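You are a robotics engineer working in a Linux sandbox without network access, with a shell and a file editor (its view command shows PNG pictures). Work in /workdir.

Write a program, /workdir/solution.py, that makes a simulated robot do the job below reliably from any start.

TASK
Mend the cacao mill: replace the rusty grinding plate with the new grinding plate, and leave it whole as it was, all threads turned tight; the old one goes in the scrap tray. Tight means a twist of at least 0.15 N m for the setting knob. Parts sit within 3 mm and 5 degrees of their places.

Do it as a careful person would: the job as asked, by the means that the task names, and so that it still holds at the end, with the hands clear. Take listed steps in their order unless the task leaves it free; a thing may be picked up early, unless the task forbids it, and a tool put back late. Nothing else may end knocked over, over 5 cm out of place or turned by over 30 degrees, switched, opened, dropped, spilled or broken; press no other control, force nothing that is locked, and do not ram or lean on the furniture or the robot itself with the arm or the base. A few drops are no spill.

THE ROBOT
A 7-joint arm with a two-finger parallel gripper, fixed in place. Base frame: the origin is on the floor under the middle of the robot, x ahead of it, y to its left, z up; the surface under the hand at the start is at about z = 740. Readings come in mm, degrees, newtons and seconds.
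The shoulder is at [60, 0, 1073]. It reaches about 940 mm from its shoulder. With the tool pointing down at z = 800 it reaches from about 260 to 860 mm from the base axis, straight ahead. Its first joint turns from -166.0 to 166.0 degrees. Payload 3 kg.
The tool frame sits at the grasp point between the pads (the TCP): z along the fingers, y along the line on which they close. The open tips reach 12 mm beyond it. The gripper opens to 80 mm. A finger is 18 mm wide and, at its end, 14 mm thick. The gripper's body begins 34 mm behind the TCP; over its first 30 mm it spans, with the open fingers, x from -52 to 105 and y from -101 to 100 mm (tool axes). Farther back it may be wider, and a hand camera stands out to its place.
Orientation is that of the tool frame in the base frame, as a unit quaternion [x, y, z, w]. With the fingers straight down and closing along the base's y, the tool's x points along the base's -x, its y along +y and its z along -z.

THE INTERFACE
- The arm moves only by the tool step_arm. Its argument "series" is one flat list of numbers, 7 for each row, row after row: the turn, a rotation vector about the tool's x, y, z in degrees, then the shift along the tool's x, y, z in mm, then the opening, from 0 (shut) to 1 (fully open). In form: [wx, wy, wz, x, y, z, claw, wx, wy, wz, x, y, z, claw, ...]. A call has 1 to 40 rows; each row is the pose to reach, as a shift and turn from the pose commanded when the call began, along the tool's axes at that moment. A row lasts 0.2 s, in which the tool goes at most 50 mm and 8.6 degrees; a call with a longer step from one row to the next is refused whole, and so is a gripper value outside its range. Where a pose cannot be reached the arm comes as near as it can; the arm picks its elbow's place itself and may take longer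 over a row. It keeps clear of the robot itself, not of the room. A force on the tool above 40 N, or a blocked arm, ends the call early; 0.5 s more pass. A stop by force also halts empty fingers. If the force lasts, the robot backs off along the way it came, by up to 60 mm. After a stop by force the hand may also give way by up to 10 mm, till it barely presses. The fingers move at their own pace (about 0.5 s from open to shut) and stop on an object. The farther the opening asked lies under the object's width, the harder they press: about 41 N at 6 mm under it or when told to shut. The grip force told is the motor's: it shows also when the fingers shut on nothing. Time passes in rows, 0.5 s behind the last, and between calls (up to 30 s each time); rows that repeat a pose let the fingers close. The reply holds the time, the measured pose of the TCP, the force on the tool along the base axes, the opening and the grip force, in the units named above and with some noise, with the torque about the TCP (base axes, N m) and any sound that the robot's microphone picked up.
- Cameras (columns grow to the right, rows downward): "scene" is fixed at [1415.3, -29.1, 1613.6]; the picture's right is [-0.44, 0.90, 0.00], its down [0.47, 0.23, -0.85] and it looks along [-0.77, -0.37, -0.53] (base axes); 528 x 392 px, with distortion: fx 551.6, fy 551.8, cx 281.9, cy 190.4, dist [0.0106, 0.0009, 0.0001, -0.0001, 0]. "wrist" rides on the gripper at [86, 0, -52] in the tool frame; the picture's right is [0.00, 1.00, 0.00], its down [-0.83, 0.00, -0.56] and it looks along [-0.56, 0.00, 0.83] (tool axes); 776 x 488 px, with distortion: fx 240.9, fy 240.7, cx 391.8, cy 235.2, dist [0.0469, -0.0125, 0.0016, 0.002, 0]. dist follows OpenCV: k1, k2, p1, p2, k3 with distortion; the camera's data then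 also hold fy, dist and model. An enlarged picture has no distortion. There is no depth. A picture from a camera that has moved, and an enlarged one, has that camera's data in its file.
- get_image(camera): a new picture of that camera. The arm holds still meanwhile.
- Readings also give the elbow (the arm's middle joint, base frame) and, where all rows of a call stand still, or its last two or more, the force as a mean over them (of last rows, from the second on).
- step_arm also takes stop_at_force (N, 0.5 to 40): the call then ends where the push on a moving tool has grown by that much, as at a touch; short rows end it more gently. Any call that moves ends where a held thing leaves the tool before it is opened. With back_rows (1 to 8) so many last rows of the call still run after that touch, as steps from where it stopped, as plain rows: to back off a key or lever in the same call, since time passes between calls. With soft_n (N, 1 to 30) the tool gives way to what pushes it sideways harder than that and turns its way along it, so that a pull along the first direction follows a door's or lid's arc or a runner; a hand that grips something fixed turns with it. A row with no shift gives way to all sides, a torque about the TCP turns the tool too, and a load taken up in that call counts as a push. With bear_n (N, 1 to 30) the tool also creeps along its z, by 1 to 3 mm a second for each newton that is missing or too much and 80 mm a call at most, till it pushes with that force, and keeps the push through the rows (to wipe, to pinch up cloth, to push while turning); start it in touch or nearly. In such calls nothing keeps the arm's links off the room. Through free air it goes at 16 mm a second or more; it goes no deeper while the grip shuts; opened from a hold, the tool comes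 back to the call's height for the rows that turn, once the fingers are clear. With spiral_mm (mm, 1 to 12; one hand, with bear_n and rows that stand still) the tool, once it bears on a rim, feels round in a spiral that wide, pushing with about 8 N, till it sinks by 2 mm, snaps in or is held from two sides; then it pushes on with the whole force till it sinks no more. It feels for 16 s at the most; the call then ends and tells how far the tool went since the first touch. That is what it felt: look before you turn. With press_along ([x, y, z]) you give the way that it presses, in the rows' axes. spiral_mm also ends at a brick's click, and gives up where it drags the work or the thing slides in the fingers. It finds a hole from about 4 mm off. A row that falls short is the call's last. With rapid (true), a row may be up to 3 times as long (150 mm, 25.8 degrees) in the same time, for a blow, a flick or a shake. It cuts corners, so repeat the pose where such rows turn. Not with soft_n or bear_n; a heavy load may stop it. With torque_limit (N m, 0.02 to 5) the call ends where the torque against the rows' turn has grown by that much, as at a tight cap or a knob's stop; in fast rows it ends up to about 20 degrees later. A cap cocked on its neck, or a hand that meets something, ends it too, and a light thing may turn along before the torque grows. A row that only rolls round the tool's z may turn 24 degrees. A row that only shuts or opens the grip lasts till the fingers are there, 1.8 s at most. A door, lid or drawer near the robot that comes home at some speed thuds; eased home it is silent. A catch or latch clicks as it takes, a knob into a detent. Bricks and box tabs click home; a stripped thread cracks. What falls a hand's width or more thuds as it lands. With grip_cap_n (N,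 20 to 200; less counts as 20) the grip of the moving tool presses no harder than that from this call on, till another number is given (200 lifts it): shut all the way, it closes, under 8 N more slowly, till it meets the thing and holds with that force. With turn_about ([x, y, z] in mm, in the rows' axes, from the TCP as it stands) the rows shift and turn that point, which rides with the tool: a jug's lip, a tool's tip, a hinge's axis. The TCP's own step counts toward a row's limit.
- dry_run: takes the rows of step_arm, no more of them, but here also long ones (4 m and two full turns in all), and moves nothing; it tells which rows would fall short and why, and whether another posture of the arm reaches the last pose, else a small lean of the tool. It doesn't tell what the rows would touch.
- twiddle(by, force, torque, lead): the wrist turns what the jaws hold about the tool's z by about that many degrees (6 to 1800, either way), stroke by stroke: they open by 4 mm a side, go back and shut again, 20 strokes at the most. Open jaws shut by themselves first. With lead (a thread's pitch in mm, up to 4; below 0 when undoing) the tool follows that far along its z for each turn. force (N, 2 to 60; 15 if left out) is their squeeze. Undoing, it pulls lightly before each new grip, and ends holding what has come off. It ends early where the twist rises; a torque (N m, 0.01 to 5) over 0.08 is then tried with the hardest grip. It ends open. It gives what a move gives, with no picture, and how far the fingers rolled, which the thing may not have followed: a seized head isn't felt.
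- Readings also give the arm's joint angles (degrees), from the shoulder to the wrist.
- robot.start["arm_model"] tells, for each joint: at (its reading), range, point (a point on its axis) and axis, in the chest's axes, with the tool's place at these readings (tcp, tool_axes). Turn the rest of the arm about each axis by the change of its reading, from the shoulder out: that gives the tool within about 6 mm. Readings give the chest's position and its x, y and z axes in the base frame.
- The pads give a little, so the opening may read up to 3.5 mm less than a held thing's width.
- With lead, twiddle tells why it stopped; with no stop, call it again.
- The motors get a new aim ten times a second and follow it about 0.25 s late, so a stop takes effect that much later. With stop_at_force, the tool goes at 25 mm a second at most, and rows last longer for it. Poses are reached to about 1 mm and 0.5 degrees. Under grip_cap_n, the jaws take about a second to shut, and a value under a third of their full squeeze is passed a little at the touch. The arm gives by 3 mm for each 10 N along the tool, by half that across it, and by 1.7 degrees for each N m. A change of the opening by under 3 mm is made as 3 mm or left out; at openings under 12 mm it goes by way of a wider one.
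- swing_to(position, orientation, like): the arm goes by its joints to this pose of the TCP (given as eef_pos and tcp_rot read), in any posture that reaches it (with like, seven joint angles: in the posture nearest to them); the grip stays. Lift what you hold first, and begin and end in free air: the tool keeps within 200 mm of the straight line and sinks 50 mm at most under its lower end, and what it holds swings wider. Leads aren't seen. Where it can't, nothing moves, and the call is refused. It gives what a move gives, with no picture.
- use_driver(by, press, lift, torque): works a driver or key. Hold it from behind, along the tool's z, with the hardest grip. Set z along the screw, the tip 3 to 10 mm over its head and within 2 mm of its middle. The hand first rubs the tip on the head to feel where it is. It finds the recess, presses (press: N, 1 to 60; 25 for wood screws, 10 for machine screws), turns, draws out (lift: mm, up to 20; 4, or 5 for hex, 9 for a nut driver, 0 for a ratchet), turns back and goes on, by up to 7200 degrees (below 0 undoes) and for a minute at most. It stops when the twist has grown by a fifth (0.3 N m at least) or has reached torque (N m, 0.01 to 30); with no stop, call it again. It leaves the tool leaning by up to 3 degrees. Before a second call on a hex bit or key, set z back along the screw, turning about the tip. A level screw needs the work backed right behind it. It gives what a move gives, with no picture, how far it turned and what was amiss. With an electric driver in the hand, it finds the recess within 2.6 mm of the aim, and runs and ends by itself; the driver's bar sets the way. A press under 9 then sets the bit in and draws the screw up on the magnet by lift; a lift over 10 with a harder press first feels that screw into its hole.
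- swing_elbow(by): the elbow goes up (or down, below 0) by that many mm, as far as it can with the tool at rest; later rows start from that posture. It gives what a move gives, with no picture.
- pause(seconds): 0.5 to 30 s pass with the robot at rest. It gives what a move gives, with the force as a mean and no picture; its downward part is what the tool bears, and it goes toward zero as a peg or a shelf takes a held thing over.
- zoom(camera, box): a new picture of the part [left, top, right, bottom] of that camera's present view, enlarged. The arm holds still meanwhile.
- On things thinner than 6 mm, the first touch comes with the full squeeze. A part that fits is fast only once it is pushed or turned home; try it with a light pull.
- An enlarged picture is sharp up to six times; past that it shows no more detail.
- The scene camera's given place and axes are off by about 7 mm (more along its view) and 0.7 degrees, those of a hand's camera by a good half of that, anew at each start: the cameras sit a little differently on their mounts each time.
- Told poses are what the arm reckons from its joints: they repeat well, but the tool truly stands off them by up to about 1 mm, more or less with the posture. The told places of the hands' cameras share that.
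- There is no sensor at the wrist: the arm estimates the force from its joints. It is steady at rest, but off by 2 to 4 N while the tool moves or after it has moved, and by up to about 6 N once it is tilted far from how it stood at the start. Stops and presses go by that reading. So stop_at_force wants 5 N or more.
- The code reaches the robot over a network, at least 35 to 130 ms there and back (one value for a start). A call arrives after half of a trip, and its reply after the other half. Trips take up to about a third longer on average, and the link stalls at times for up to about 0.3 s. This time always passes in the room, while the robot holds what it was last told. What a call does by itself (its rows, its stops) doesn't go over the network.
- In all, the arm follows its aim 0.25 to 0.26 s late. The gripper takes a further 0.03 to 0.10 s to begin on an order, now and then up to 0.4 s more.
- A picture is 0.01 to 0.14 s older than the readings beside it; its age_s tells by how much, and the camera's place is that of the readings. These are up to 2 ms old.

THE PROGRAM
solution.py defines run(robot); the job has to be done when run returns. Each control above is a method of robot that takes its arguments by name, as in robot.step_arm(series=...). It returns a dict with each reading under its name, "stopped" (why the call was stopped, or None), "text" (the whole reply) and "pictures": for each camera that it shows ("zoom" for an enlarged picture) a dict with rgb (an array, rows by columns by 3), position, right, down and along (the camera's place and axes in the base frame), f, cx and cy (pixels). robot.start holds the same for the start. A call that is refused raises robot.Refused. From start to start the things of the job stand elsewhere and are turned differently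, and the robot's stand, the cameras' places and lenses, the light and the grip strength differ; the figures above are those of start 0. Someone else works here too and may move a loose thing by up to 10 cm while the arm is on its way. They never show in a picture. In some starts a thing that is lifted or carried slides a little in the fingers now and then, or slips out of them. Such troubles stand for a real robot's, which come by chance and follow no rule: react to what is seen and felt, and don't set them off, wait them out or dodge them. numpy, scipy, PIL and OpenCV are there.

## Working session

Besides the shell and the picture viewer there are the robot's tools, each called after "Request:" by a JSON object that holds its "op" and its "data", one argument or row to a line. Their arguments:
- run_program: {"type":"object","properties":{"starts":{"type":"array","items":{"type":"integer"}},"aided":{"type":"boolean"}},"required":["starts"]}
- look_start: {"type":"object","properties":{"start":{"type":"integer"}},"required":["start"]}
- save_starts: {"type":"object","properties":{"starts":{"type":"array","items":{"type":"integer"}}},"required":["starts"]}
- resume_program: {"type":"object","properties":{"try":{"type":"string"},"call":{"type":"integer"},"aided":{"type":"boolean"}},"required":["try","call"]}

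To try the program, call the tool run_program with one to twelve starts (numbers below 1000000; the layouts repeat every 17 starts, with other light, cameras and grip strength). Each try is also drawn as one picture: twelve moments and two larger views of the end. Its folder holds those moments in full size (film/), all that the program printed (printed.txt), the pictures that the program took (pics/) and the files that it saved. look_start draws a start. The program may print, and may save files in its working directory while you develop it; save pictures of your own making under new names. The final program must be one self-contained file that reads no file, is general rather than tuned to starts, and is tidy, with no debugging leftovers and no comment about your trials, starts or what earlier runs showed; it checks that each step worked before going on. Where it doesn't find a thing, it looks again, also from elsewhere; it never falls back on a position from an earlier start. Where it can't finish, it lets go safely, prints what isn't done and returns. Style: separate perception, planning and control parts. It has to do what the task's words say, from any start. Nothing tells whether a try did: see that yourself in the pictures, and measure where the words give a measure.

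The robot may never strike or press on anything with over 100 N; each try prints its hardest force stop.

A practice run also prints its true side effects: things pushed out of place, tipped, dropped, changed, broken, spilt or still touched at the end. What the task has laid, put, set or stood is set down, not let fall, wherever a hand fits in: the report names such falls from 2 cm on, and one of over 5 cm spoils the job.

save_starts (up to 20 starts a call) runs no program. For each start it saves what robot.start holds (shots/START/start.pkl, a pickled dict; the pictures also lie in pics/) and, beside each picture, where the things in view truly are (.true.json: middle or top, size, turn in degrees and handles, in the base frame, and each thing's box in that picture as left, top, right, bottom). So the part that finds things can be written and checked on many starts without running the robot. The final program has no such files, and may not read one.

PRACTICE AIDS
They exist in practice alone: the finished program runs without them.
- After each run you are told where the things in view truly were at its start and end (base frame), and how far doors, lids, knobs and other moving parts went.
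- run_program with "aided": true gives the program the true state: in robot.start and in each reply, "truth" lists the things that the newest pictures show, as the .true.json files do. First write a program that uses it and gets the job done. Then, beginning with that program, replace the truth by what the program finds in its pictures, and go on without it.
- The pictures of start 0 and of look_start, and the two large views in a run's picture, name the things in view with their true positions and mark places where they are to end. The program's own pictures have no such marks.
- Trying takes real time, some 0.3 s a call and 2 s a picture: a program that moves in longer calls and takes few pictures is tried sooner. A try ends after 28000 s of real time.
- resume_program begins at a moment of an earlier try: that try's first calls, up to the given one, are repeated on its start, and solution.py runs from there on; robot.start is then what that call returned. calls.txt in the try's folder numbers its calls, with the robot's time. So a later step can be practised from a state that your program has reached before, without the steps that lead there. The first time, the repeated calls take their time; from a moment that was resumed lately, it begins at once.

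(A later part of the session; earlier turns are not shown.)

```bash
cd /workdir && cat dev/src/00_head.py dev/src/10_things.py
```

```text
"""Mend the cacao mill: swap the rusty grinding plate for the new one.

The mill is a stack on a fixed spindle: plate, runner (which carries the hopper), crank and
setting knob.  The upper parts are taken off and parked on the work board, the plates are
exchanged with the hand leaning so that the spindle passes between the gripper and its
camera, and the stack is rebuilt.  Lengths are in mm, angles in degrees, forces in N.
"""
import contextlib
import functools
import itertools
import math
from dataclasses import dataclass, field, replace

import cv2
import numpy as np
from scipy.spatial import ConvexHull
from scipy.spatial.transform import Rotation


class Trouble(Exception):
    """A step could not be done."""


class NoWay(Trouble):
    """No motion that is in reach and clear was found."""


class Slipped(Trouble):
    """The held part has left the fingers."""

    def __init__(self, part, pose):
        super().__init__(f"the {part.name} slipped out of the fingers")
        self.part, self.pose = part, pose


# =============================================================================================
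# Geometry
# =============================================================================================

UP = np.array([0.0, 0.0, 1.0])


def turn(axis, degrees):
    return Rotation.from_euler(axis, degrees, degrees=True).as_matrix()


def wrap(angle, period=360.0):
    return (angle + period / 2) % period - period / 2


def heading(yaw):
    return np.array([math.cos(math.radians(yaw)), math.sin(math.radians(yaw)), 0.0])


def tipped(toward, degrees):
    """The turn that tips an upright thing toward a heading."""
    return Rotation.from_rotvec(degrees * heading(toward + 90), degrees=True).as_matrix()


def azimuth(vector):
    return math.degrees(math.atan2(vector[1], vector[0]))


def unit(vectors):
    return vectors / np.maximum(np.linalg.norm(vectors, axis=-1, keepdims=True), 1e-9)


def apart(a, b):
    """Level distance between two points."""
    return float(np.hypot(a[0] - b[0], a[1] - b[1]))


def grid(centre, radius, step):
    """Points on a level disc."""
    ticks = np.arange(-radius, radius + 1, step)
    points = np.array([(x, y, 0) for x in ticks for y in ticks], float)
    return centre + points[np.hypot(points[:, 0], points[:, 1]) <= radius]


class Pose:
    """A rigid frame: origin p, axes in the columns of R."""

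    def __init__(self, p=(0, 0, 0), R=None):
        self.p = np.array(p, float)
        self.R = np.eye(3) if R is None else np.array(R, float)

    @classmethod
    def level(cls, p, yaw):
        return cls(p, turn("z", yaw))

    @classmethod
    def hand(cls, p, yaw, lean=0.0, roll=0.0):
        """A tool pose, fingers down.  The camera faces `yaw`; a negative lean raises it."""
        return cls(p, turn("ZYX", [yaw, -lean, roll]) @ turn("y", 180))

    def __matmul__(self, other):
        if isinstance(other, Pose):
            return Pose(self.p + self.R @ other.p, self.R @ other.R)
        return np.asarray(other, float) @ self.R.T + self.p

    def inverse(self):
        return Pose(-self.R.T @ self.p, self.R.T)

    def shifted(self, by):
        return Pose(self.p + by, self.R)

    def raised(self, by):
        return Pose(self.p + by * UP, self.R)

    def nudged(self, change):
        """Shifted by (x, y, z) and turned by a rotation vector, both in its own axes."""
        return self @ Pose(change[:3], Rotation.from_rotvec(change[3:], degrees=True).as_matrix())

    def angle_to(self, other):
        return math.degrees(Rotation.from_matrix(self.R.T @ other.R).magnitude())

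    @property
    def yaw(self):
        return azimuth(self.R[:, 0])

    @property
    def tilt(self):
        return math.degrees(math.acos(np.clip(self.R[2, 2], -1, 1)))

    @property
    def hand_angles(self):
        """Yaw, lean and roll of a tool pose."""
        x, y, z = self.R.T
        return np.degrees([math.atan2(-x[1], -x[0]), math.atan2(-x[2], math.hypot(x[0], x[1])),
                           math.atan2(y[2], -z[2])])


class Box:
    """A box, grown by `rounding` on every side."""

    def __init__(self, low, high, pose=Pose(), rounding=0.0):
        self.low, self.high = np.array(low, float), np.array(high, float)
        self.pose, self.rounding = pose, rounding

    def placed(self, pose):
        return Box(self.low, self.high, pose @ self.pose, self.rounding)

    def corners(self):
        return self.pose @ list(itertools.product(*zip(self.low, self.high)))

    def distance(self, points):
        local = (points - self.pose.p) @ self.pose.R
        out = np.maximum(self.low - local, local - self.high)
        outside = np.linalg.norm(np.maximum(out, 0), axis=-1)
        return outside + np.minimum(out.max(axis=-1), 0) - self.rounding


class Drum:
    """A cylinder about its frame's z, hollow where it has a bore."""

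    def __init__(self, radius, bottom, top, bore=0.0, pose=Pose()):
        self.radius, self.bottom, self.top, self.bore, self.pose = radius, bottom, top, bore, pose

    def placed(self, pose):
        return Drum(self.radius, self.bottom, self.top, self.bore, pose @ self.pose)

    def corners(self):
        return self.pose @ dots(ring(self.radius, self.bottom), ring(self.radius, self.top))

    def distance(self, points):
        local = (points - self.pose.p) @ self.pose.R
        r, z = np.hypot(local[..., 0], local[..., 1]), local[..., 2]
        side = np.maximum(r - self.radius, self.bore - r) if self.bore else r - self.radius
        end = np.maximum(z - self.top, self.bottom - z)
        outside = np.hypot(np.maximum(side, 0), np.maximum(end, 0))
        return outside + np.minimum(np.maximum(side, end), 0)


def line(a, b, radius=0.0, step=1.5):
    """Rows of (point, tangent, radius) along an edge; with a radius, along a round bar."""
    a, b = np.array(a, float), np.array(b, float)
    count = max(2, round(np.linalg.norm(b - a) / step))
    shares = (np.arange(count)[:, None] + 0.5) / count
    return np.hstack([a + shares * (b - a), np.tile([*unit(b - a), radius], (count, 1))])


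def square(half, z, radius=0.0, step=1.5):
    corners = [(half, half, z), (-half, half, z), (-half, -half, z), (half, -half, z)]
    return np.vstack([line(corners[k - 1], corners[k], radius, step) for k in range(4)])


def ring(radius, z, x=0.0, step=2.0):
    angles = np.linspace(0, 2 * math.pi, round(2 * math.pi * radius / step), endpoint=False)
    cos, sin, zero = np.cos(angles), np.sin(angles), 0 * angles
    return np.column_stack([x + radius * cos, radius * sin, zero + z, -sin, cos, zero, zero])


def sides(radius, bottom, top, x=0.0, step=1.5):
    return line((x, 0, bottom), (x, 0, top), radius, step)


def uprights(half, bottom, top, radius):
    return np.vstack([line((x, y, bottom), (x, y, top), radius)
                      for x in (-half, half) for y in (-half, half)])


def dots(*edges, count=24):
    """A few points, spread evenly along the edges."""
    points = np.vstack(edges)[:, :3]
    return points[np.linspace(0, len(points), count, endpoint=False).astype(int)]


# =============================================================================================
# The things of the job.  Each has its origin under its axis, and z up as it sits on the mill.
# =============================================================================================

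CAMERA_AT = np.array([86.0, 0.0, -52.0])
TABLE_Z, BOARD_THICKNESS, TRAY_FLOOR, STAND_DECK = 740.0, 12.0, 4.0, 11.0
SPINDLE_TOP, KNOB_THREAD, THREAD_PITCH = 156.0, 7.5, 1.25

# Hues: the logarithms of red and of blue over green; before them, where it counts, that of lightness.
WOOD, GREEN, YELLOW, GREY = (0.17, -0.3), (-0.45, -0.25), (0.1, -0.9), (0.0, 0.03)
RED, RUST, COPPER, BRASS = (0.9, 0.05), (0.5, -0.2), (0.65, -0.5), (0.25, -0.7)
DARK = (2.7, 0.2, 0.0)


@dataclass(eq=False)
class Thing:
    name: str
    solids: list
    edges: list                 # its outline in pictures
    marks: list                 # (hue, points that have it, points that don't)
    symmetry: float = 90.0      # the turn about z that leaves it the same; 0 for any
    seat: float = 0.0           # height of its origin on the mill, over the board
    grip_height: float = 0.0
    width: float = 0.0          # between the fingers
    grip_yaws: tuple = ()
    leans: tuple = (0,)
    balls: list = field(default_factory=list)
    footprint: list = field(default_factory=list)
    tumbles: tuple = ((), ())   # the pitches and the rolls at which it may lie after a fall
    blobs: tuple = ()           # (hue, radius) of the patches that it shows however it lies
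    handles: tuple = ()         # other places at which it can be taken, from any side

    def outline(self, eye):
        """Points and tangents of the edges; round bars show theirs where the sight grazes them."""
        rows = np.vstack(self.edges)
        rows = np.vstack([rows, rows[rows[:, 6] > 0] * [1, 1, 1, 1, 1, 1, -1]])
        points, tangents, radii = rows[:, :3], rows[:, 3:6], rows[:, 6:]
        aside = np.cross(tangents, eye - points)
        sine = np.clip(radii / (np.linalg.norm(aside, axis=1, keepdims=True) + 1e-6), -1, 1)
        toward = np.cross(unit(aside), tangents)
        return points + radii * (unit(aside) * np.sqrt(1 - sine ** 2) + toward * sine), tangents

    def placed(self, pose):
        return [solid.placed(pose) for solid in self.solids]

    def bottom(self, pose):
        """The height of its lowest point."""
        return (pose @ self.corners)[:, 2].min()

    def corners(self):
        return np.vstack([solid.corners() for solid in self.solids])

    @property
    def bounds(self):
        """The lowest and the highest corner of a box round it."""
        return np.array([self.corners.min(axis=0), self.corners.max(axis=0)])

    @property
    def middle(self):
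        return self.bounds.mean(axis=0)

    @property
    def opening(self):
        """How wide the fingers come at it."""
        return min(80.0, self.width + 24)


def plate(name, hue, height):
    return Thing(
        name, [Drum(27.9, 0, height - 0.1)],
        [ring(27.9, 0), ring(27.9, height), sides(27.9, 1, 14), square(9.45, height, step=1)],
        [(hue, dots(ring(18, height), ring(24, height)), dots(ring(42, 6)))],
        seat=46, grip_height=17, width=55.4, grip_yaws=ANY_YAW, leans=(-42,),
        balls=[(x, y, 8, 13) for x, y in ((17, 0), (-17, 0), (0, 17), (0, -17))],
        footprint=[(0, 0, 28)], tumbles=(range(0, 76, 15), (0,)), blobs=((hue, 26),))


def face(half, low, high):
    """The edges of a rectangle on the leaflet's leaning face."""
    corners = LEAFLET_FACE @ [(-half, 0, low), (half, 0, low), (half, 0, high), (-half, 0, high)]
    return np.vstack([line(corners[k - 1], corners[k], step=6) for k in range(4)])


ANY_YAW = tuple(range(0, 360, 15))
LEAFLET_FACE = Pose((0, 0, 0), turn("x", 28))
LEAFLET = Thing(
    "leaflet", [Box((-209, -12, 1), (209, -0.5, 299), LEAFLET_FACE), Box((-209, -200, 0), (209, -70, 130))],
    [face(210, 0, 300)],
    [(GREY, dots(face(200, 10, 290), face(185, 20, 150), count=80),
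      dots(face(228, -18, 318), count=40))],
    symmetry=360)
TRAY = Thing(
    "scrap tray",
    [Box((57.2, -58, 0), (59.8, 58, 19.8), Pose.level((0, 0, 0), side)) for side in range(0, 360, 90)],
    [square(60, 20, step=3), square(57, 20, step=3), square(59, 0, step=3)],
    [(YELLOW, dots(square(52, 8), square(30, 4), count=48), dots(square(76, 8), count=32))])
STAND = Thing(
    "mill's stand",
    [Box((-70.4, -70.4, 4.2), (70.4, 70.4, 7.1), rounding=4.2), Drum(63.5, 0, 24.9, bore=60.3),
     Drum(24, 0, 46), Drum(3.8, 0, 155.3)],
    [square(70.4, 4.2, 4.2, step=4), square(70.4, 7.1, 4.2, step=4), ring(63.5, 24.9, step=4),
     ring(60.3, 24.9, step=4), sides(4, 66, 140, step=3), ring(3, SPINDLE_TOP, step=1)],
    [(GREEN, dots(square(66, 10), ring(50, 11), count=48), dots(square(90, 3), count=32))])
KNOB = Thing(
    "setting knob", [Drum(13.9, 11.4, 22), Drum(12.9, 11.4, 23.9), Drum(12.7, 0, 2.85), Drum(8, 0, 11.4)],
    [ring(14.2, 11.4, step=1.2), ring(13, 24, step=1.2), sides(14.6, 12.4, 21, step=1),
     ring(13, 0, step=1.2), ring(12.7, 2.85, step=1.2)],
    [(RED, dots(ring(5, 20), ring(9, 18)), dots(ring(28, 16)))],
    symmetry=0, seat=141, grip_height=21, width=28.3, grip_yaws=ANY_YAW,
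    balls=[(0, 0, 12, 17)], footprint=[(0, 0, 15)],
    tumbles=(range(0, 181, 15), (0,)), blobs=((RED, 13), (BRASS, 13)))
CRANK = Thing(
    "crank",
    [Box((-14.55, -14.55, 0.4), (14.55, 14.55, 14.8), rounding=0.4), Box((15, -7.9, 0), (87, 7.9, 5.1)),
     Drum(11.4, 8, 45, pose=Pose((82.1, 0, 0)))],
    [square(14.55, 0.4, 0.4), square(14.55, 14.8, 0.4), square(8.66, 15.2), uprights(14.55, 1, 15, 0.4),
     sides(11.5, 16, 38, 82.1),
     *(line((16, y, z), (84, y, z), step=2.5) for y in (-7.9, 7.9) for z in (0, 5.1))],
    [(GREY, dots(square(12, 14), line((18, -3, 5), (64, -3, 5)), line((18, 3, 5), (64, 3, 5)), count=32),
      dots(line((-20, -27, 5), (64, -20, 5)), line((-20, 27, 5), (64, 20, 5))))],
    symmetry=360, seat=125, grip_height=14, width=29.4, grip_yaws=(0, 180),
    balls=[(0, 0, 12, 20), (30, 0, 5, 10), (55, 0, 5, 10), (81, 0, 10, 15), (81, 0, 35, 15)],
    footprint=[(0, 0, 21), (42, 0, 14), (81, 0, 14)],
    tumbles=((-25, -8, 8, 25), range(-135, 136, 15)), blobs=((GREY, 14),), handles=((82.1, 0, 30),))
RUNNER = Thing(
    "runner",
    [Drum(27.9, 0, 15.2), Drum(21, 16, 42), Drum(26, 36, 48, bore=20), Drum(29.2, 47, 55.8, bore=26.75),
     Drum(12, 0, 61.3), Box((-7, -7, 60), (7, 7, 73.8), rounding=1)],
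    [ring(27.9, 0), ring(27.9, 15.2), sides(27.9, 0, 15.2), ring(12.05, 61.3),
     square(7, 73.8, 1, step=1), ring(5, 74.8, step=1.2), uprights(7, 64, 74, 1)],
    [(DARK, dots(ring(23, 56), ring(16, 56)), dots(ring(42, 56)))],
    seat=62, grip_height=77.5, width=15.7, grip_yaws=(0, 90, 180, 270), leans=(0, 10, -10, 18, -18),
    balls=[(x, y, z, 16) for x, y in ((16, 0), (-16, 0), (0, 16), (0, -16)) for z in (14, 42)],
    footprint=[(0, 0, 30)], tumbles=(range(0, 41, 10), (0,)), blobs=((COPPER, 22),))
HOPPER = Thing(
    "hopper", RUNNER.solids, [ring(29.5, 55.85), ring(26.75, 55.85)], RUNNER.marks,
    symmetry=0, grip_height=54, width=59, grip_yaws=ANY_YAW)
TOPPLED = Thing(
    "toppled hopper",
    [Drum(22.6, 16, 44), Drum(25.5, 34, 44), Drum(29.2, 43, 55.8), Drum(22, 0, 12), Drum(10, 0, 66)],
    [*HOPPER.edges, ring(23, 16), sides(23, 17, 26, step=1), sides(29.5, 44, 56, step=1),
     *(sides(23 + 0.38 * (z - 26), z - 1, z + 1) for z in range(27, 44, 2))],
    [], symmetry=0, tumbles=(range(50, 131, 10), (0,)))
COCKED = [Pose(3 * heading(yaw) + 3 * UP, tipped(yaw, 9.5)) for yaw in range(0, 360, 45)]
OLD_PLATE = plate("rusty plate", RUST, 15.4)
NEW_PLATE = plate("new plate", GREY, 14.85)
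PLATES = (OLD_PLATE, NEW_PLATE)


class Bench:
    """Where the things are believed to be."""

    HOVER = 45.0

    def __init__(self):
        self.where = {}
        self.level = TABLE_Z + BOARD_THICKNESS
        self.board = None           # rows of (outward direction, offset) for the board's edges
        self.crank_turn = 0.0       # how the crank is to stand against the stand
        self.fallen = set()         # the parts that may be lying anyhow

    @property
    def table(self):
        return Box((-2e3, -2e3, 0), (2e3, 2e3, self.level))

    def obstacles(self, ignore=()):
        return [solid for thing, pose in self.where.items() if thing not in ignore
                for solid in thing.placed(pose)]

    def margins(self, points):
        """How far inside each of the board's edges the points lie."""
        return -(points[..., :2] @ self.board[:, :2].T + self.board[:, 2])

    def on_spindle(self, pose):
        return apart(pose.p, self.where[STAND].p) < 10

    def in_tray(self, pose):
        return TRAY in self.where and np.abs(self.where[TRAY].inverse() @ pose.p)[:2].max() < 45

    @property
    def mill(self):
        """The stand and the parts that are on it."""
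        return [thing for thing, pose in self.where.items() if self.on_spindle(pose)]

    def note(self, thing, pose):
        """Takes a new sighting in; the stand carries its parts along."""
        if thing is STAND and STAND in self.where:
            motion = pose @ self.where[STAND].inverse()
            self.where.update({part: motion @ self.where[part] for part in self.mill})
        self.where[thing] = pose
        if self.on_spindle(pose):
            self.fallen.discard(thing)

    def seats(self, part):
        """The poses in which a part sits right on the mill."""
        stand = self.where[STAND]
        yaw = stand.yaw + self.crank_turn
        if part is CRANK and RUNNER in self.where:
            yaw += wrap(self.where[RUNNER].yaw - yaw, 90)
        yaws = [yaw] if part in (CRANK, RUNNER) else stand.yaw + np.arange(0, 360, 90)
        return [Pose.level(stand.p + part.seat * UP, yaw) for yaw in yaws]

    def is_seated(self, part):
        pose = self.where[part]
        return pose.tilt < 8 and self.on_spindle(pose) and any(
            abs(pose.p[2] - seat.p[2]) < 2.5 and (part is KNOB or abs(wrap(pose.yaw - seat.yaw)) < 4)
            for seat in self.seats(part))

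    def is_toppled(self, part):
        """Whether it is the runner, lying on its side.  Its pose is then that of its hopper."""
        return part is RUNNER and self.where[part].tilt > 45

    def headroom(self, part, pose):
        """How far a part at this pose has to rise before it may move sideways."""
        if self.on_spindle(pose):
            return max(self.HOVER, self.level + SPINDLE_TOP + 12 - pose.p[2])
        return max(self.HOVER, part.bounds[1, 2] - part.grip_height + 25)

    def rests(self, thing, guess):
        """The poses in which a thing that shows about at `guess` can be lying."""
        def level(z):
            return Pose.level((*guess.p[:2], z), guess.yaw)

        if thing in (STAND, LEAFLET):
            return [guess]
        if self.on_spindle(guess):
            return [level(self.level + thing.seat + rise) for rise in (0, 7, 14, 21)]
        if thing is not TRAY and self.floor(guess.p) > self.level:
            return [level(self.floor(guess.p))]
        margins, radius = self.margins(guess.p), thing.bounds[1, 1]
        inside, outward = margins.min(), self.board[margins.argmin()]
        poses = [level(self.level)] * int(inside > -10)
        poses += [level(self.level - BOARD_THICKNESS)] * int(inside < 10 - radius)
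        if -radius - 10 < inside < 10 and radius > 20:
            sine = BOARD_THICKNESS / (radius + np.clip(-inside, 0, radius))
            tilt = tipped(azimuth(outward), math.degrees(math.asin(sine)))
            poses.append(Pose(level(self.level - BOARD_THICKNESS + radius * sine).p, tilt @ guess.R))
        return poses

    def floor(self, point):
        """The height of the top that lies under a point."""
        if self.in_tray(Pose(point)):
            return self.level + TRAY_FLOOR
        if np.abs(self.where[STAND].inverse() @ point)[:2].max() < 72:
            return self.level + STAND_DECK
        return self.level - BOARD_THICKNESS * (self.margins(point).min() < 0)

    def tumbles(self, thing, point):
        """The poses in which a fallen thing can lie or lean, with its middle over a point."""
        floor, poses = self.floor(point), []
        for angles in itertools.product(range(0, 360, 10), *thing.tumbles):
            R = turn("ZYX", angles)
            pose = Pose(point - R @ thing.middle, R)
            poses.append(pose.raised(floor - thing.bottom(pose)))
        return poses
```

```bash
cd /workdir && cat dev/src/20_perception.py
```

```text
# =============================================================================================
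# Perception
# =============================================================================================

class View:
    """A picture with its camera.  `mount` corrects the place that is told for the camera."""

    def __init__(self, picture, mount=Pose(), near=(), cast=(0, 0)):
        axes = np.column_stack([picture["right"], picture["down"], picture["along"]])
        self.camera = Pose(picture["position"], Rotation.from_matrix(axes).as_matrix()) @ mount
        self.focal = np.array([picture["f"], picture.get("fy", picture["f"])])
        self.centre = np.array([picture["cx"], picture["cy"]])
        self.distortion = np.array(picture.get("dist", np.zeros(5)), float)
        self.rgb = picture["rgb"]
        self.size = np.array(self.rgb.shape[1::-1])
        self.near = list(near)      # solids of the hand that are in the way
        self.cast = cast            # the camera's tint, to be taken off the hues

    def pixels(self, local):
        """Where points, given in the camera's frame, appear."""
        x, y = np.moveaxis(local[..., :2] / np.maximum(local[..., 2:], 1e-3), -1, 0)
        k1, k2, p1, p2, _ = self.distortion
        r2 = np.minimum(x * x + y * y, 4.0)
        bulge = 1 + k1 * r2 + k2 * r2 * r2
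        bent = [x * bulge + 2 * p1 * x * y + p2 * (r2 + 2 * x * x),
                y * bulge + 2 * p2 * x * y + p1 * (r2 + 2 * y * y)]
        return np.stack(bent, axis=-1) * self.focal + self.centre

    def project(self, points):
        return self.pixels(self.camera.inverse() @ points)

    def holds(self, pixels, border=2):
        return ((pixels > border) & (pixels < self.size - 1 - border)).all(axis=-1)

    def hides(self, points, solids):
        """Which points have the hand or one of the solids between them and the camera."""
        sight = (self.camera.p - points)[:, None]
        by_point = points[:, None] + np.linspace(0, 14.5, 60)[:, None] ** 2 * unit(sight)
        by_camera = self.camera.p - np.linspace(0, 0.5, 25)[:, None] * sight
        hidden = np.zeros(len(points), bool)
        for solid in (*solids, *self.near):
            hidden[~hidden] = solid.distance(by_point[~hidden]).min(axis=1) < -0.05
        for solid in self.near:
            hidden[~hidden] = solid.distance(by_camera[~hidden]).min(axis=1) < 1.0
        return hidden

    def colours(self, points):
        """The tones at rows of points, and whether each point is in sight."""
        local = self.camera.inverse() @ points
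        pixels = self.pixels(local)
        shown = self.holds(pixels) & (local[..., 2] > 25) & (self.sample(self.shaded, pixels) == 0)
        return self.sample(self.tones, pixels) - np.float32([0, *self.cast]), shown

    def share_seen(self, points, solids=()):
        return (self.colours(points[None])[1][0] & ~self.hides(points, solids)).mean()

    def hue(self, points):
        """The usual hue at the points that are in sight."""
        tones, shown = self.colours(points[None])
        return np.median(tones[shown if shown.any() else ~shown][:, 1:], axis=0)

    @staticmethod
    def sample(image, pixels):
        pixels = pixels.astype(np.float32)
        return cv2.remap(image, pixels[..., 0], pixels[..., 1], cv2.INTER_LINEAR,
                         borderMode=cv2.BORDER_REPLICATE)

    def shaded(self):
        """A mask of what the hand hides."""
        mask = np.zeros(self.rgb.shape[:2], np.uint8)
        for solid in self.near:
            local = self.camera.inverse() @ solid.corners()
            pixels = local[:, :2] / np.maximum(local[:, 2:], 3) * self.focal + self.centre
            cv2.fillConvexPoly(mask, cv2.convexHull(pixels.round().astype(np.int32)), 1)
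        return mask

    def tones(self):
        """Lightness and two hues, as logarithms, so that shade leaves the hues alone."""
        logs = cv2.GaussianBlur(np.log(self.rgb.astype(np.float32) + 15), (0, 0), 1.1)
        return logs @ np.float32([[1 / 3, 1, 0], [1 / 3, -1, -1], [1 / 3, 0, 1]])

    def slopes(self):
        weighted = self.tones * np.float32([1.0, 1.8, 1.5])
        return [cv2.Sobel(weighted, -1, *order, scale=1 / 8) for order in ((1, 0), (0, 1))]

    def edges_near(self, across, pixels):
        """A map of the edges that lie square to a direction, spread by so many pixels."""
        by_x, by_y = self.slopes
        cos, sin, _ = np.float32(heading(across))
        rise, run = (np.linalg.norm(by_x * a + by_y * b, axis=-1) for a, b in ((cos, sin), (-sin, cos)))
        strength = np.maximum(rise - 1.5 * run - 0.008, 0)
        strength = cv2.GaussianBlur(strength / (strength + 0.02), (0, 0), 1.0)
        return cv2.GaussianBlur(cv2.dilate(strength, np.ones((round(1.5 * pixels),) * 2)), (0, 0), pixels / 2)


class Trace:
    """The picture's edges that run beside the expected outline of a thing."""

    PEAKS = 5

    def __init__(self, view, thing, local, others, reach):
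        """`local` is the thing's pose in the camera's frame; `reach` how far to look, in mm."""
        pose = view.camera @ local
        points, tangents = thing.outline(local.inverse().p)
        solids = [*thing.placed(pose), *others]
        seen = view.holds(view.pixels(local @ points)) & ((local @ points)[:, 2] > 25)
        seen[seen] = ~view.hides(pose @ points[seen], solids)
        self.view, self.points, tangents = view, points[seen], tangents[seen]
        self.base = view.pixels(local @ self.points)
        along = unit(view.pixels(local @ (self.points + 0.1 * tangents)) - self.base)
        self.normals = along[:, ::-1] * [1, -1]
        self.scale = view.focal[0] / (local @ self.points)[:, 2]
        self.peaks = self.strengths = np.zeros((0, self.PEAKS))
        if reach and seen.any():
            self.find_peaks(along, reach)

    def find_peaks(self, along, reach):
        half = math.ceil(reach * self.scale.max()) + 5
        steps = np.arange(-half, half + 1.0)
        across = self.base[:, None] + steps[:, None] * self.normals[:, None]
        by_x, by_y = (sum(self.view.sample(slope, across + side * along[:, None])
                          for side in (-2, 0, 2)) / 3 for slope in self.view.slopes)
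        rise, run = (np.linalg.norm(by_x * way[:, None, :1] + by_y * way[:, None, 1:], axis=-1)
                     for way in (self.normals, along))
        sharp = rise - cv2.morphologyEx(rise, cv2.MORPH_OPEN, np.ones((1, 11), np.uint8))
        left, middle, right = rise[:, :-2], rise[:, 1:-1], rise[:, 2:]
        strength = np.maximum(sharp - run - 0.004, 0)[:, 1:-1] * (middle > left) * (middle >= right)
        place = steps[1:-1] + 0.5 * (right - left) / np.maximum(2 * middle - left - right, 1e-6)
        best = np.argsort(-strength, axis=1)[:, :self.PEAKS]
        strength = np.take_along_axis(strength, best, axis=1)
        self.peaks = np.take_along_axis(place, best, axis=1) / self.scale[:, None]
        self.strengths = strength / (strength + 0.02)

    def offsets(self, local):
        """How far each outline point moves across the outline, in mm, for another pose."""
        moved = self.view.pixels(local @ self.points) - self.base
        return (moved * self.normals).sum(axis=1) / self.scale


class Fit:
    """Finds the unknowns that lay the outlines of things on the edges in the pictures.

    A sighting is (view, thing, other solids, place), where place(unknowns) gives the thing's
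    pose in the camera's frame.  `spread` tells how far each unknown may be from `first`.
    """

    def __init__(self, sightings, spread, first=None, reach=None):
        self.sightings, self.spread = sightings, np.maximum(spread, 0.01)
        self.unknowns = np.zeros(len(spread)) if first is None else np.array(first, float)
        self.support = 0.0
        if reach and self.trace(reach):
            self.search(reach)
        for width in (0.9, 0.4):
            if self.trace(4 * width + 1):
                change, self.support = self.refine(np.zeros(len(spread)), (1.5 * width, width))
                self.unknowns = self.unknowns + change

    def trace(self, reach):
        traces, slopes = [], []
        for view, thing, others, place in self.sightings:
            trace = Trace(view, thing, place(self.unknowns), others, reach)
            traces.append(trace)
            slopes.append(np.column_stack([trace.offsets(place(self.unknowns + step)) / 0.05
                                           for step in 0.05 * np.eye(len(self.spread))]))
        self.slopes = np.vstack(slopes)
        self.peaks = np.vstack([trace.peaks for trace in traces])
        self.strengths = np.vstack([trace.strengths for trace in traces])
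        self.pixel = np.concatenate([1 / trace.scale for trace in traces])[:, None]
        return len(self.peaks) >= 20

    def agreement(self, changes, width):
        """For each change, outline point and peak: how well the peak agrees."""
        miss = self.peaks - (changes @ self.slopes.T)[..., None]
        return self.strengths * np.exp(-0.5 * miss ** 2 / (width ** 2 + 0.5 * self.pixel ** 2)), miss

    def search(self, reach):
        """Tries changes all over the spread, and follows the best few home."""
        changes = np.random.default_rng(0).uniform(-1, 1, (1500, len(self.spread))) * self.spread
        changes[:300] *= np.linspace(0, 1, 300)[:, None]
        width = max(0.6, reach / 10)
        scores = np.concatenate([self.agreement(part, width)[0].max(axis=2).mean(axis=1)
                                 for part in np.split(changes, 15)])
        homes = [self.refine(changes[k], (width, 0.7 * width, 0.5)) for k in np.argsort(-scores)[:12]]
        self.unknowns = self.unknowns + max(homes, key=lambda home: home[1])[0]

    def refine(self, change, widths):
        prior = np.diag(1 / self.spread ** 2)
        for width in np.repeat(widths, 4):
            agreement, miss = self.agreement(change, width)
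            shares = agreement ** 2
            pull = (shares * miss).sum(axis=1) / (shares.sum(axis=1) + 1e-12)
            weighted = self.slopes.T * agreement.max(axis=1) * 0.3 / (width ** 2 + self.pixel[:, 0] ** 2)
            change = change + np.linalg.solve(weighted @ self.slopes + prior,
                                              weighted @ pull - prior @ (self.unknowns + change))
        return change, float(self.agreement(change, 0.45)[0].max(axis=1).mean())


def refit(view, thing, pose, spread, others=(), reach=None):
    """The pose near `pose` that suits the picture best, and the share of its outline seen."""
    back = view.camera.inverse()
    fit = Fit([(view, thing, others, lambda x: back @ pose.nudged(x))], spread, reach=reach)
    return pose.nudged(fit.unknowns), fit.support


def looks_right(view, thing, pose):
    """Whether the colours bear a pose out: rust or steel on a plate, brass under the knob."""
    if thing in PLATES:
        return (view.hue(pose @ thing.marks[0][1])[0] > 0.15) == (thing is OLD_PLATE)
    facing = pose.R[:, 2] @ unit(view.camera.p - pose.p)
    if thing is KNOB and abs(facing) > 0.5:
        end = pose @ dots(ring(9, KNOB.bounds[int(facing > 0), 2]))
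        return (view.hue(end)[1] < BRASS[1] / 2) == (facing < 0)
    return True


def best_turn(view, thing, poses, others):
    """Like refit, for a thing that may be turned any way about its axis from any of the poses."""
    back, fits = view.camera.inverse(), []
    for pose, yaw in itertools.product(poses, np.arange(0, thing.symmetry, 10)):
        turned = pose.nudged((0, 0, 0, 0, 0, wrap(yaw, thing.symmetry)))
        fit = Fit([(view, thing, others, lambda x: back @ turned.nudged(x))],
                  (1, 1, 1, 0, 3 * (thing is CRANK), 8))
        fits.append((turned.nudged(fit.unknowns), fit.support, (fit.support - 0.3) * len(fit.peaks) ** 0.5))
    return max(fits, key=lambda fit: fit[2])[:2]


def refit_loosely(view, thing, pose, others):
    return refit(view, thing, pose, (8, 8, 8, 7, 7, 7 * bool(thing.symmetry)), others, reach=9)


def rummage(view, thing, poses, others):
    """Like refit, for a thing that lies near any of many poses and is mostly in sight."""
    middle, back = poses[0] @ thing.middle, view.camera.inverse()
    sketch = replace(thing, edges=[edge[::2] for edge in thing.edges])
    shifts = grid(np.zeros(3), 12 + 0.4 * np.ptp(thing.bounds[:, 0]), 2.5)
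    offsets = view.project(middle + shifts) - view.project(middle)
    scale = view.focal[0] / (back @ middle)[2]
    maps = np.array([view.edges_near(15 * k, 2 * scale) for k in range(12)])
    tries = []
    for pose in poses:
        trace = Trace(view, sketch, back @ pose, (), reach=0)
        ways = np.round(np.degrees(np.arctan2(*trace.normals.T[::-1])) / 15).astype(int) % 12
        x, y = np.clip(trace.base + offsets[:, None], 0, view.size - 1).astype(int).T
        scores = (maps[ways[:, None], y, x] - 0.2).sum(axis=0) / math.sqrt(len(x) + 20)
        tries.append((scores.max(), pose.shifted(shifts[scores.argmax()])))
    tries.sort(key=lambda attempt: -attempt[0])
    likely = [pose for _, pose in tries[:200] if looks_right(view, thing, pose)][:16]
    outline = dots(*thing.edges, count=60)
    return best((pose, support * min(1, 0.25 + view.share_seen(pose @ outline, others)))
                for pose, support in (refit_loosely(view, thing, pose, others) for pose in likely))


def best(fits):
    return max(fits, key=lambda fit: fit[1], default=(None, 0.0))


def likeness(view, marks, centres, yaw):
    """How well the colours suit the marks, for a level thing at each of the centres."""
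    total = np.zeros(len(centres))
    for hue, inside, outside in marks:
        tones, shown = view.colours(centres[:, None] + np.vstack([inside, outside]) @ turn("z", -yaw))
        off = np.linalg.norm(tones[..., -len(hue):] - hue, axis=-1)
        off = np.where(shown, off, np.median(off, axis=1, keepdims=True))
        has, lacks = np.sort(off[:, :len(inside)]), np.sort(off[:, len(inside):])
        contrast = lacks[:, :len(outside) * 3 // 4].mean(axis=1) - has[:, len(inside) // 4:].mean(axis=1)
        total += contrast * (shown.mean(axis=1) > 0.5)
    return total


def spot(view, marks, centres, yaws=(0,), count=4, allowed=None):
    """The likeliest level poses among the centres and yaws, each with its likeness."""
    centres = centres[view.holds(view.project(centres), -60)]
    if len(centres) == 0:
        return []
    scores = np.array([likeness(view, marks, centres, yaw) * (allowed(centres, yaw) if allowed else 1)
                       for yaw in yaws])
    turns, scores = scores.argmax(axis=0), scores.max(axis=0)
    found = []
    while len(found) < count and scores.max() > 0:
        k = int(scores.argmax())
        found.append((Pose.level(centres[k], yaws[turns[k]]), float(scores[k])))
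        scores[np.linalg.norm(centres - centres[k], axis=1) < 25] = 0
    return found


def blob(hue, radius):
    """The marks of a round patch."""
    return [(hue, dots(ring(0.35 * radius, 12, step=1), ring(0.7 * radius, 12, step=1)),
             dots(ring(radius + 16, 12)))]


def spot_mill(view, centres, least=0.45):
    """The rough pose of the whole mill, by its green stand and red knob, or None."""
    lift = KNOB.seat * UP
    marks = STAND.marks + [(hue, has + lift, lacks + lift) for hue, has, lacks in KNOB.marks]
    pose, score = best(spot(view, marks, centres, range(0, 90, 10), count=1))
    return pose if score > least else None


def spot_leaflet(view, mill, before=None):
    """The pose of the leaflet that stands facing the mill, or None."""
    def faces_mill(centres, yaw):
        across, ahead, _ = ((mill.p - centres) @ turn("z", yaw)).T
        return (ahead > 100) & (np.abs(across) < 300)

    def fitted(guess):
        pose, support = refit(view, LEAFLET, guess, (30, 30, 1, 2, 0, 10), reach=45)
        return pose, support * view.share_seen(pose @ dots(*LEAFLET.edges, count=100))

    centres = grid(mill.p - BOARD_THICKNESS * UP, 480, 15)
    guesses = spot(view, LEAFLET.marks, centres, range(0, 360, 10), allowed=faces_mill)
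    guesses += [(Pose.level(before.p, before.yaw), 0)] if before else []
    pose, support = best(fitted(guess) for guess, _ in guesses)
    return pose if support > 0.35 else None


def colour_cast(view, mill):
    return view.hue(mill @ dots(square(95, 0), count=60)) + view.cast - WOOD


def is_wood(view, points, tolerance):
    tones, shown = view.colours(points)
    return shown & (np.linalg.norm(tones[..., 1:] - WOOD, axis=-1) < tolerance), shown


def board_edges(views, mill, step=4):
    """The edges of the patch of bare wood that the mill stands on."""
    ticks = np.arange(-600, 601, step)
    points = mill @ np.dstack([*np.meshgrid(ticks, ticks), np.zeros((len(ticks),) * 2)])
    wood = np.any([is_wood(view, points, 0.07)[0] for view in views], axis=0).astype(np.uint8)
    _, patches = cv2.connectedComponents(cv2.morphologyEx(wood, cv2.MORPH_OPEN, np.ones((7, 7), np.uint8)))
    beside = patches[(patches > 0) & (np.linalg.norm(points - mill.p, axis=-1) < 150)]
    if len(beside) == 0:
        raise Trouble("the work board is not in sight")
    return ConvexHull(points[patches == np.bincount(beside).argmax()][:, :2]).equations


def calibrate(views, mill, others):
    """The hand camera's true mount and the stand's pose, from views of it from all round."""
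    rows, shifts = [], []
    for view in views:
        pose, support = refit(view, STAND, mill, (14, 14, 14, 0, 0, 3), others, reach=20)
        rows.append(support ** 2 * np.c_[-view.camera.R, np.eye(3)[:, :2]])
        shifts.append(support ** 2 * (pose.p - mill.p))
    rough = np.linalg.lstsq(np.vstack(rows), np.concatenate(shifts), rcond=None)[0]
    mill = mill.shifted([*rough[3:], 0])

    def stand(x):
        return mill.nudged([*x[6:9], 0, 0, x[9]])

    sightings = [(view, STAND, others, lambda x, told=view.camera: told.nudged(x[:6]).inverse() @ stand(x))
                 for view in views]
    fit = Fit(sightings, [5, 5, 5, 0.6, 0.6, 0.6, 10, 10, 1, 3], first=[*rough[:3]] + [0] * 7)
    return Pose().nudged(fit.unknowns[:6]), stand(fit.unknowns), fit.support


def hand_solids(tool, opening):
    """The fingers and the gripper's body, as far as they block the hand camera's sight."""
    solids = [Box((-30, -101, -100), (22, 101, -33), tool)]
    for side in (-1, 1):
        finger = tool @ Pose((0, side * opening / 2, 0), np.diag([1, side, 1]))
        solids += [Box((-10, -1, -12), (11, 16, 13), finger), Box((-12, 5, -22), (12, 28, 0), finger),
                   Box((-12, 14, -40), (14, 45, -15), finger)]
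    return solids


class Eyes:
    """Takes pictures with the hand's camera and finds things in them."""

    SURE, VERY_SURE = 0.45, 0.55

    def __init__(self, robot, arm, bench):
        self.robot, self.arm, self.bench = robot, arm, bench
        self.lens = View(robot.start["pictures"]["wrist"])
        self.told = arm.pose.inverse() @ self.lens.camera
        self.mount, self.cast = Pose(), (0, 0)

    def view(self, picture, with_load=True):
        arm = self.arm
        near = hand_solids(arm.pose, arm.opening)
        if arm.held and with_load:
            near += arm.held.placed(arm.pose @ arm.hold)
        return View(picture, self.mount, near, self.cast)

    def scene(self):
        return View(self.robot.get_image(camera="scene")["pictures"]["scene"])

    def wide(self):
        return self.view(self.robot.get_image(camera="wrist")["pictures"]["wrist"])

    def close(self, thing, pose, slack, any_turn=False):
        """An enlarged picture of the thing at the pose, with `slack` mm to spare round it."""
        low, high = thing.bounds + [[-slack], [slack]]
        if any_turn:
            low, high = np.r_[-high[0], -high[0], low[2]], np.r_[high[0], high[0], high[2]]
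        corners = Box(low, high, pose).corners()
        camera = self.arm.pose @ self.told @ self.mount
        size = self.lens.size
        pixels = np.clip(self.lens.pixels(camera.inverse() @ corners), 0, size)
        half = size / 2 * np.clip((np.ptp(pixels, axis=0) / size).max() * 0.9, 1 / 6, 0.98)
        middle = np.clip((pixels.min(axis=0) + pixels.max(axis=0)) / 2, half, size - half)
        reply = self.robot.zoom(camera="wrist", box=[int(v) for v in (*(middle - half), *(middle + half))])
        return self.view(reply["pictures"]["zoom"], with_load=thing is not self.arm.held)

    def measure(self, thing, guesses, slack, any_turn=False, least=SURE):
        """The thing's pose, if it is within about `slack` mm of one of the guesses; else None."""
        view = self.close(thing, guesses[0], slack, any_turn)
        others = self.bench.obstacles(ignore=(RUNNER if thing is HOPPER else thing,))
        fits = []
        for guess in guesses:
            rock = 5 if guess.tilt > 8 else 0
            rise = 0 if thing is STAND else 4 if rock or len(guesses) > 1 else 1
            spread = (slack, slack, rise, rock, 4 if thing is CRANK else rock, 7 * bool(thing.symmetry))
            fits.append(refit(view, thing, guess, spread, others, reach=1.6 * slack))
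        pose, support = best(fits)
        if any_turn and thing in (*PLATES, RUNNER, CRANK):
            threaded = guesses if len(guesses) > 1 and self.bench.on_spindle(guesses[0]) else []
            pose, support = best_turn(view, thing, [pose, *threaded], others)
        least = 0.35 if thing in (TRAY, STAND) else least
        return pose if support > least and looks_right(view, thing, pose) else None

    def measure_fallen(self, part, guess, any_way=False):
        """The pose of a fallen part that lies about as guessed, or any way round there; or None."""
        bench, view = self.bench, self.close(part, guess, 30 if any_way else 10, any_way)
        others = bench.obstacles(ignore=(part,))
        if any_way:
            pose, support = best(rummage(view, shape, bench.tumbles(shape, guess.p), others)
                                 for shape in ((RUNNER, TOPPLED) if part is RUNNER else (part,)))
        else:
            pose, support = refit_loosely(view, TOPPLED if bench.is_toppled(part) else part, guess, others)
        if support < (self.VERY_SURE if any_way else self.SURE) or not looks_right(view, part, pose):
            return None
        # The knob's outline tells its distance poorly, but it lies on something.
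        sight = unit(pose.p - view.camera.p)
        slide = (bench.floor(pose @ part.middle) - part.bottom(pose)) / min(sight[2], -0.1)
        return pose.shifted(slide * sight) if part is KNOB and abs(slide) < 9 else pose

    def confirm(self, thing, slack=6, any_turn=False):
        """Measures a thing where it is believed to be.  Tells whether it is there."""
        guess = self.bench.where[thing]
        if thing in self.bench.fallen:
            return self.note(thing, self.measure_fallen(thing, guess))
        return self.note(thing, self.measure(thing, [guess], slack, any_turn))

    def note(self, thing, pose):
        if pose:
            self.bench.note(thing, pose)
        return pose is not None

    def search(self, thing, near, radius):
        """Looks for a thing on the spindle and round `near`.  Tells whether it is found."""
        bench, view = self.bench, self.wide()
        yaws = range(0, round(thing.symmetry), 10) if thing in (STAND, TRAY, CRANK) else (0,)
        centres = grid(np.r_[near[:2], bench.level], radius, max(5, radius / 70, thing.bounds[1, 1] / 8))
        centres = centres[bench.margins(centres).min(axis=1) > -120]
        others = bench.obstacles(ignore=(thing, *bench.mill) if thing is STAND else (thing,))

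        def likely(marks, yaws=(0,)):
            return [guess for guess, _ in spot(view, marks, centres, yaws, count=12)
                    if not view.hides(guess.p[None] + 15 * UP, others)[0]]

        guesses, fallen = likely(thing.marks, yaws)[:4], thing in bench.fallen
        before = bench.where.get(thing, Pose())
        if thing.seat and apart(before.p, bench.where[STAND].p) < 60:
            guesses.insert(0, Pose.level(bench.where[STAND].p, before.yaw))
        elif thing in (STAND, TRAY) and thing in bench.where:
            guesses.insert(0, before)
        for guess in guesses:
            yaw = before.yaw + (wrap(guess.yaw - before.yaw, thing.symmetry) if len(yaws) > 1 else 0)
            rests = bench.rests(thing, Pose.level(guess.p, yaw))
            least = self.VERY_SURE if fallen and not bench.on_spindle(guess) else self.SURE
            pose = self.measure(thing, rests, 12, any_turn=True, least=least)
            if pose and view.holds(view.project(pose @ thing.middle), 20):
                return self.note(thing, pose)
        return fallen and any(self.note(thing, self.measure_fallen(thing, guess, any_way=True))
                              for patch in thing.blobs for guess in likely(blob(*patch))[:2])

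    def hopper(self, about):
        """The hopper's pose, straight or cocked on the runner's collar; or None."""
        return self.measure(HOPPER, [about] + [about @ cocked for cocked in COCKED], 4)

    def held_part(self):
        """How the held part sits in the fingers now, or None if it can't be made out."""
        part, hold, tool = self.arm.held, self.arm.hold, self.arm.pose
        view = self.close(part, tool @ hold, 8)
        back, others = (self.told @ self.mount).inverse(), self.bench.obstacles()

        def slid(x):
            return Pose().nudged((*x[:3], 0, x[3], 0)) @ hold.nudged((0, 0, 0, 0, 0, x[4]))

        straight, pitched = (Fit([(view, part, others, lambda x: back @ slid(x))],
                                 (6, 1.5, 6, pitch, 3 * (part in PLATES)), reach=12) for pitch in (0, 14))
        fit = pitched if pitched.support > straight.support + 0.04 else straight
        return slid(fit.unknowns * (1, 0, 1, 1, 1)) if fit.support > self.SURE else None

    def is_bare(self, part, pose):
        """Whether the board is free where the part is to stand."""
        points = np.vstack([grid(pose @ (x, y, 0), radius + 15, 5) for x, y, radius in part.footprint])
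        view = self.wide()
        wood, shown = is_wood(view, points[None], 0.15)
        shown &= ~view.hides(points, self.bench.obstacles()) & (self.bench.margins(points).min(axis=-1) > 6)
        return (shown & ~wood).sum() <= 0.1 * shown.sum()
```

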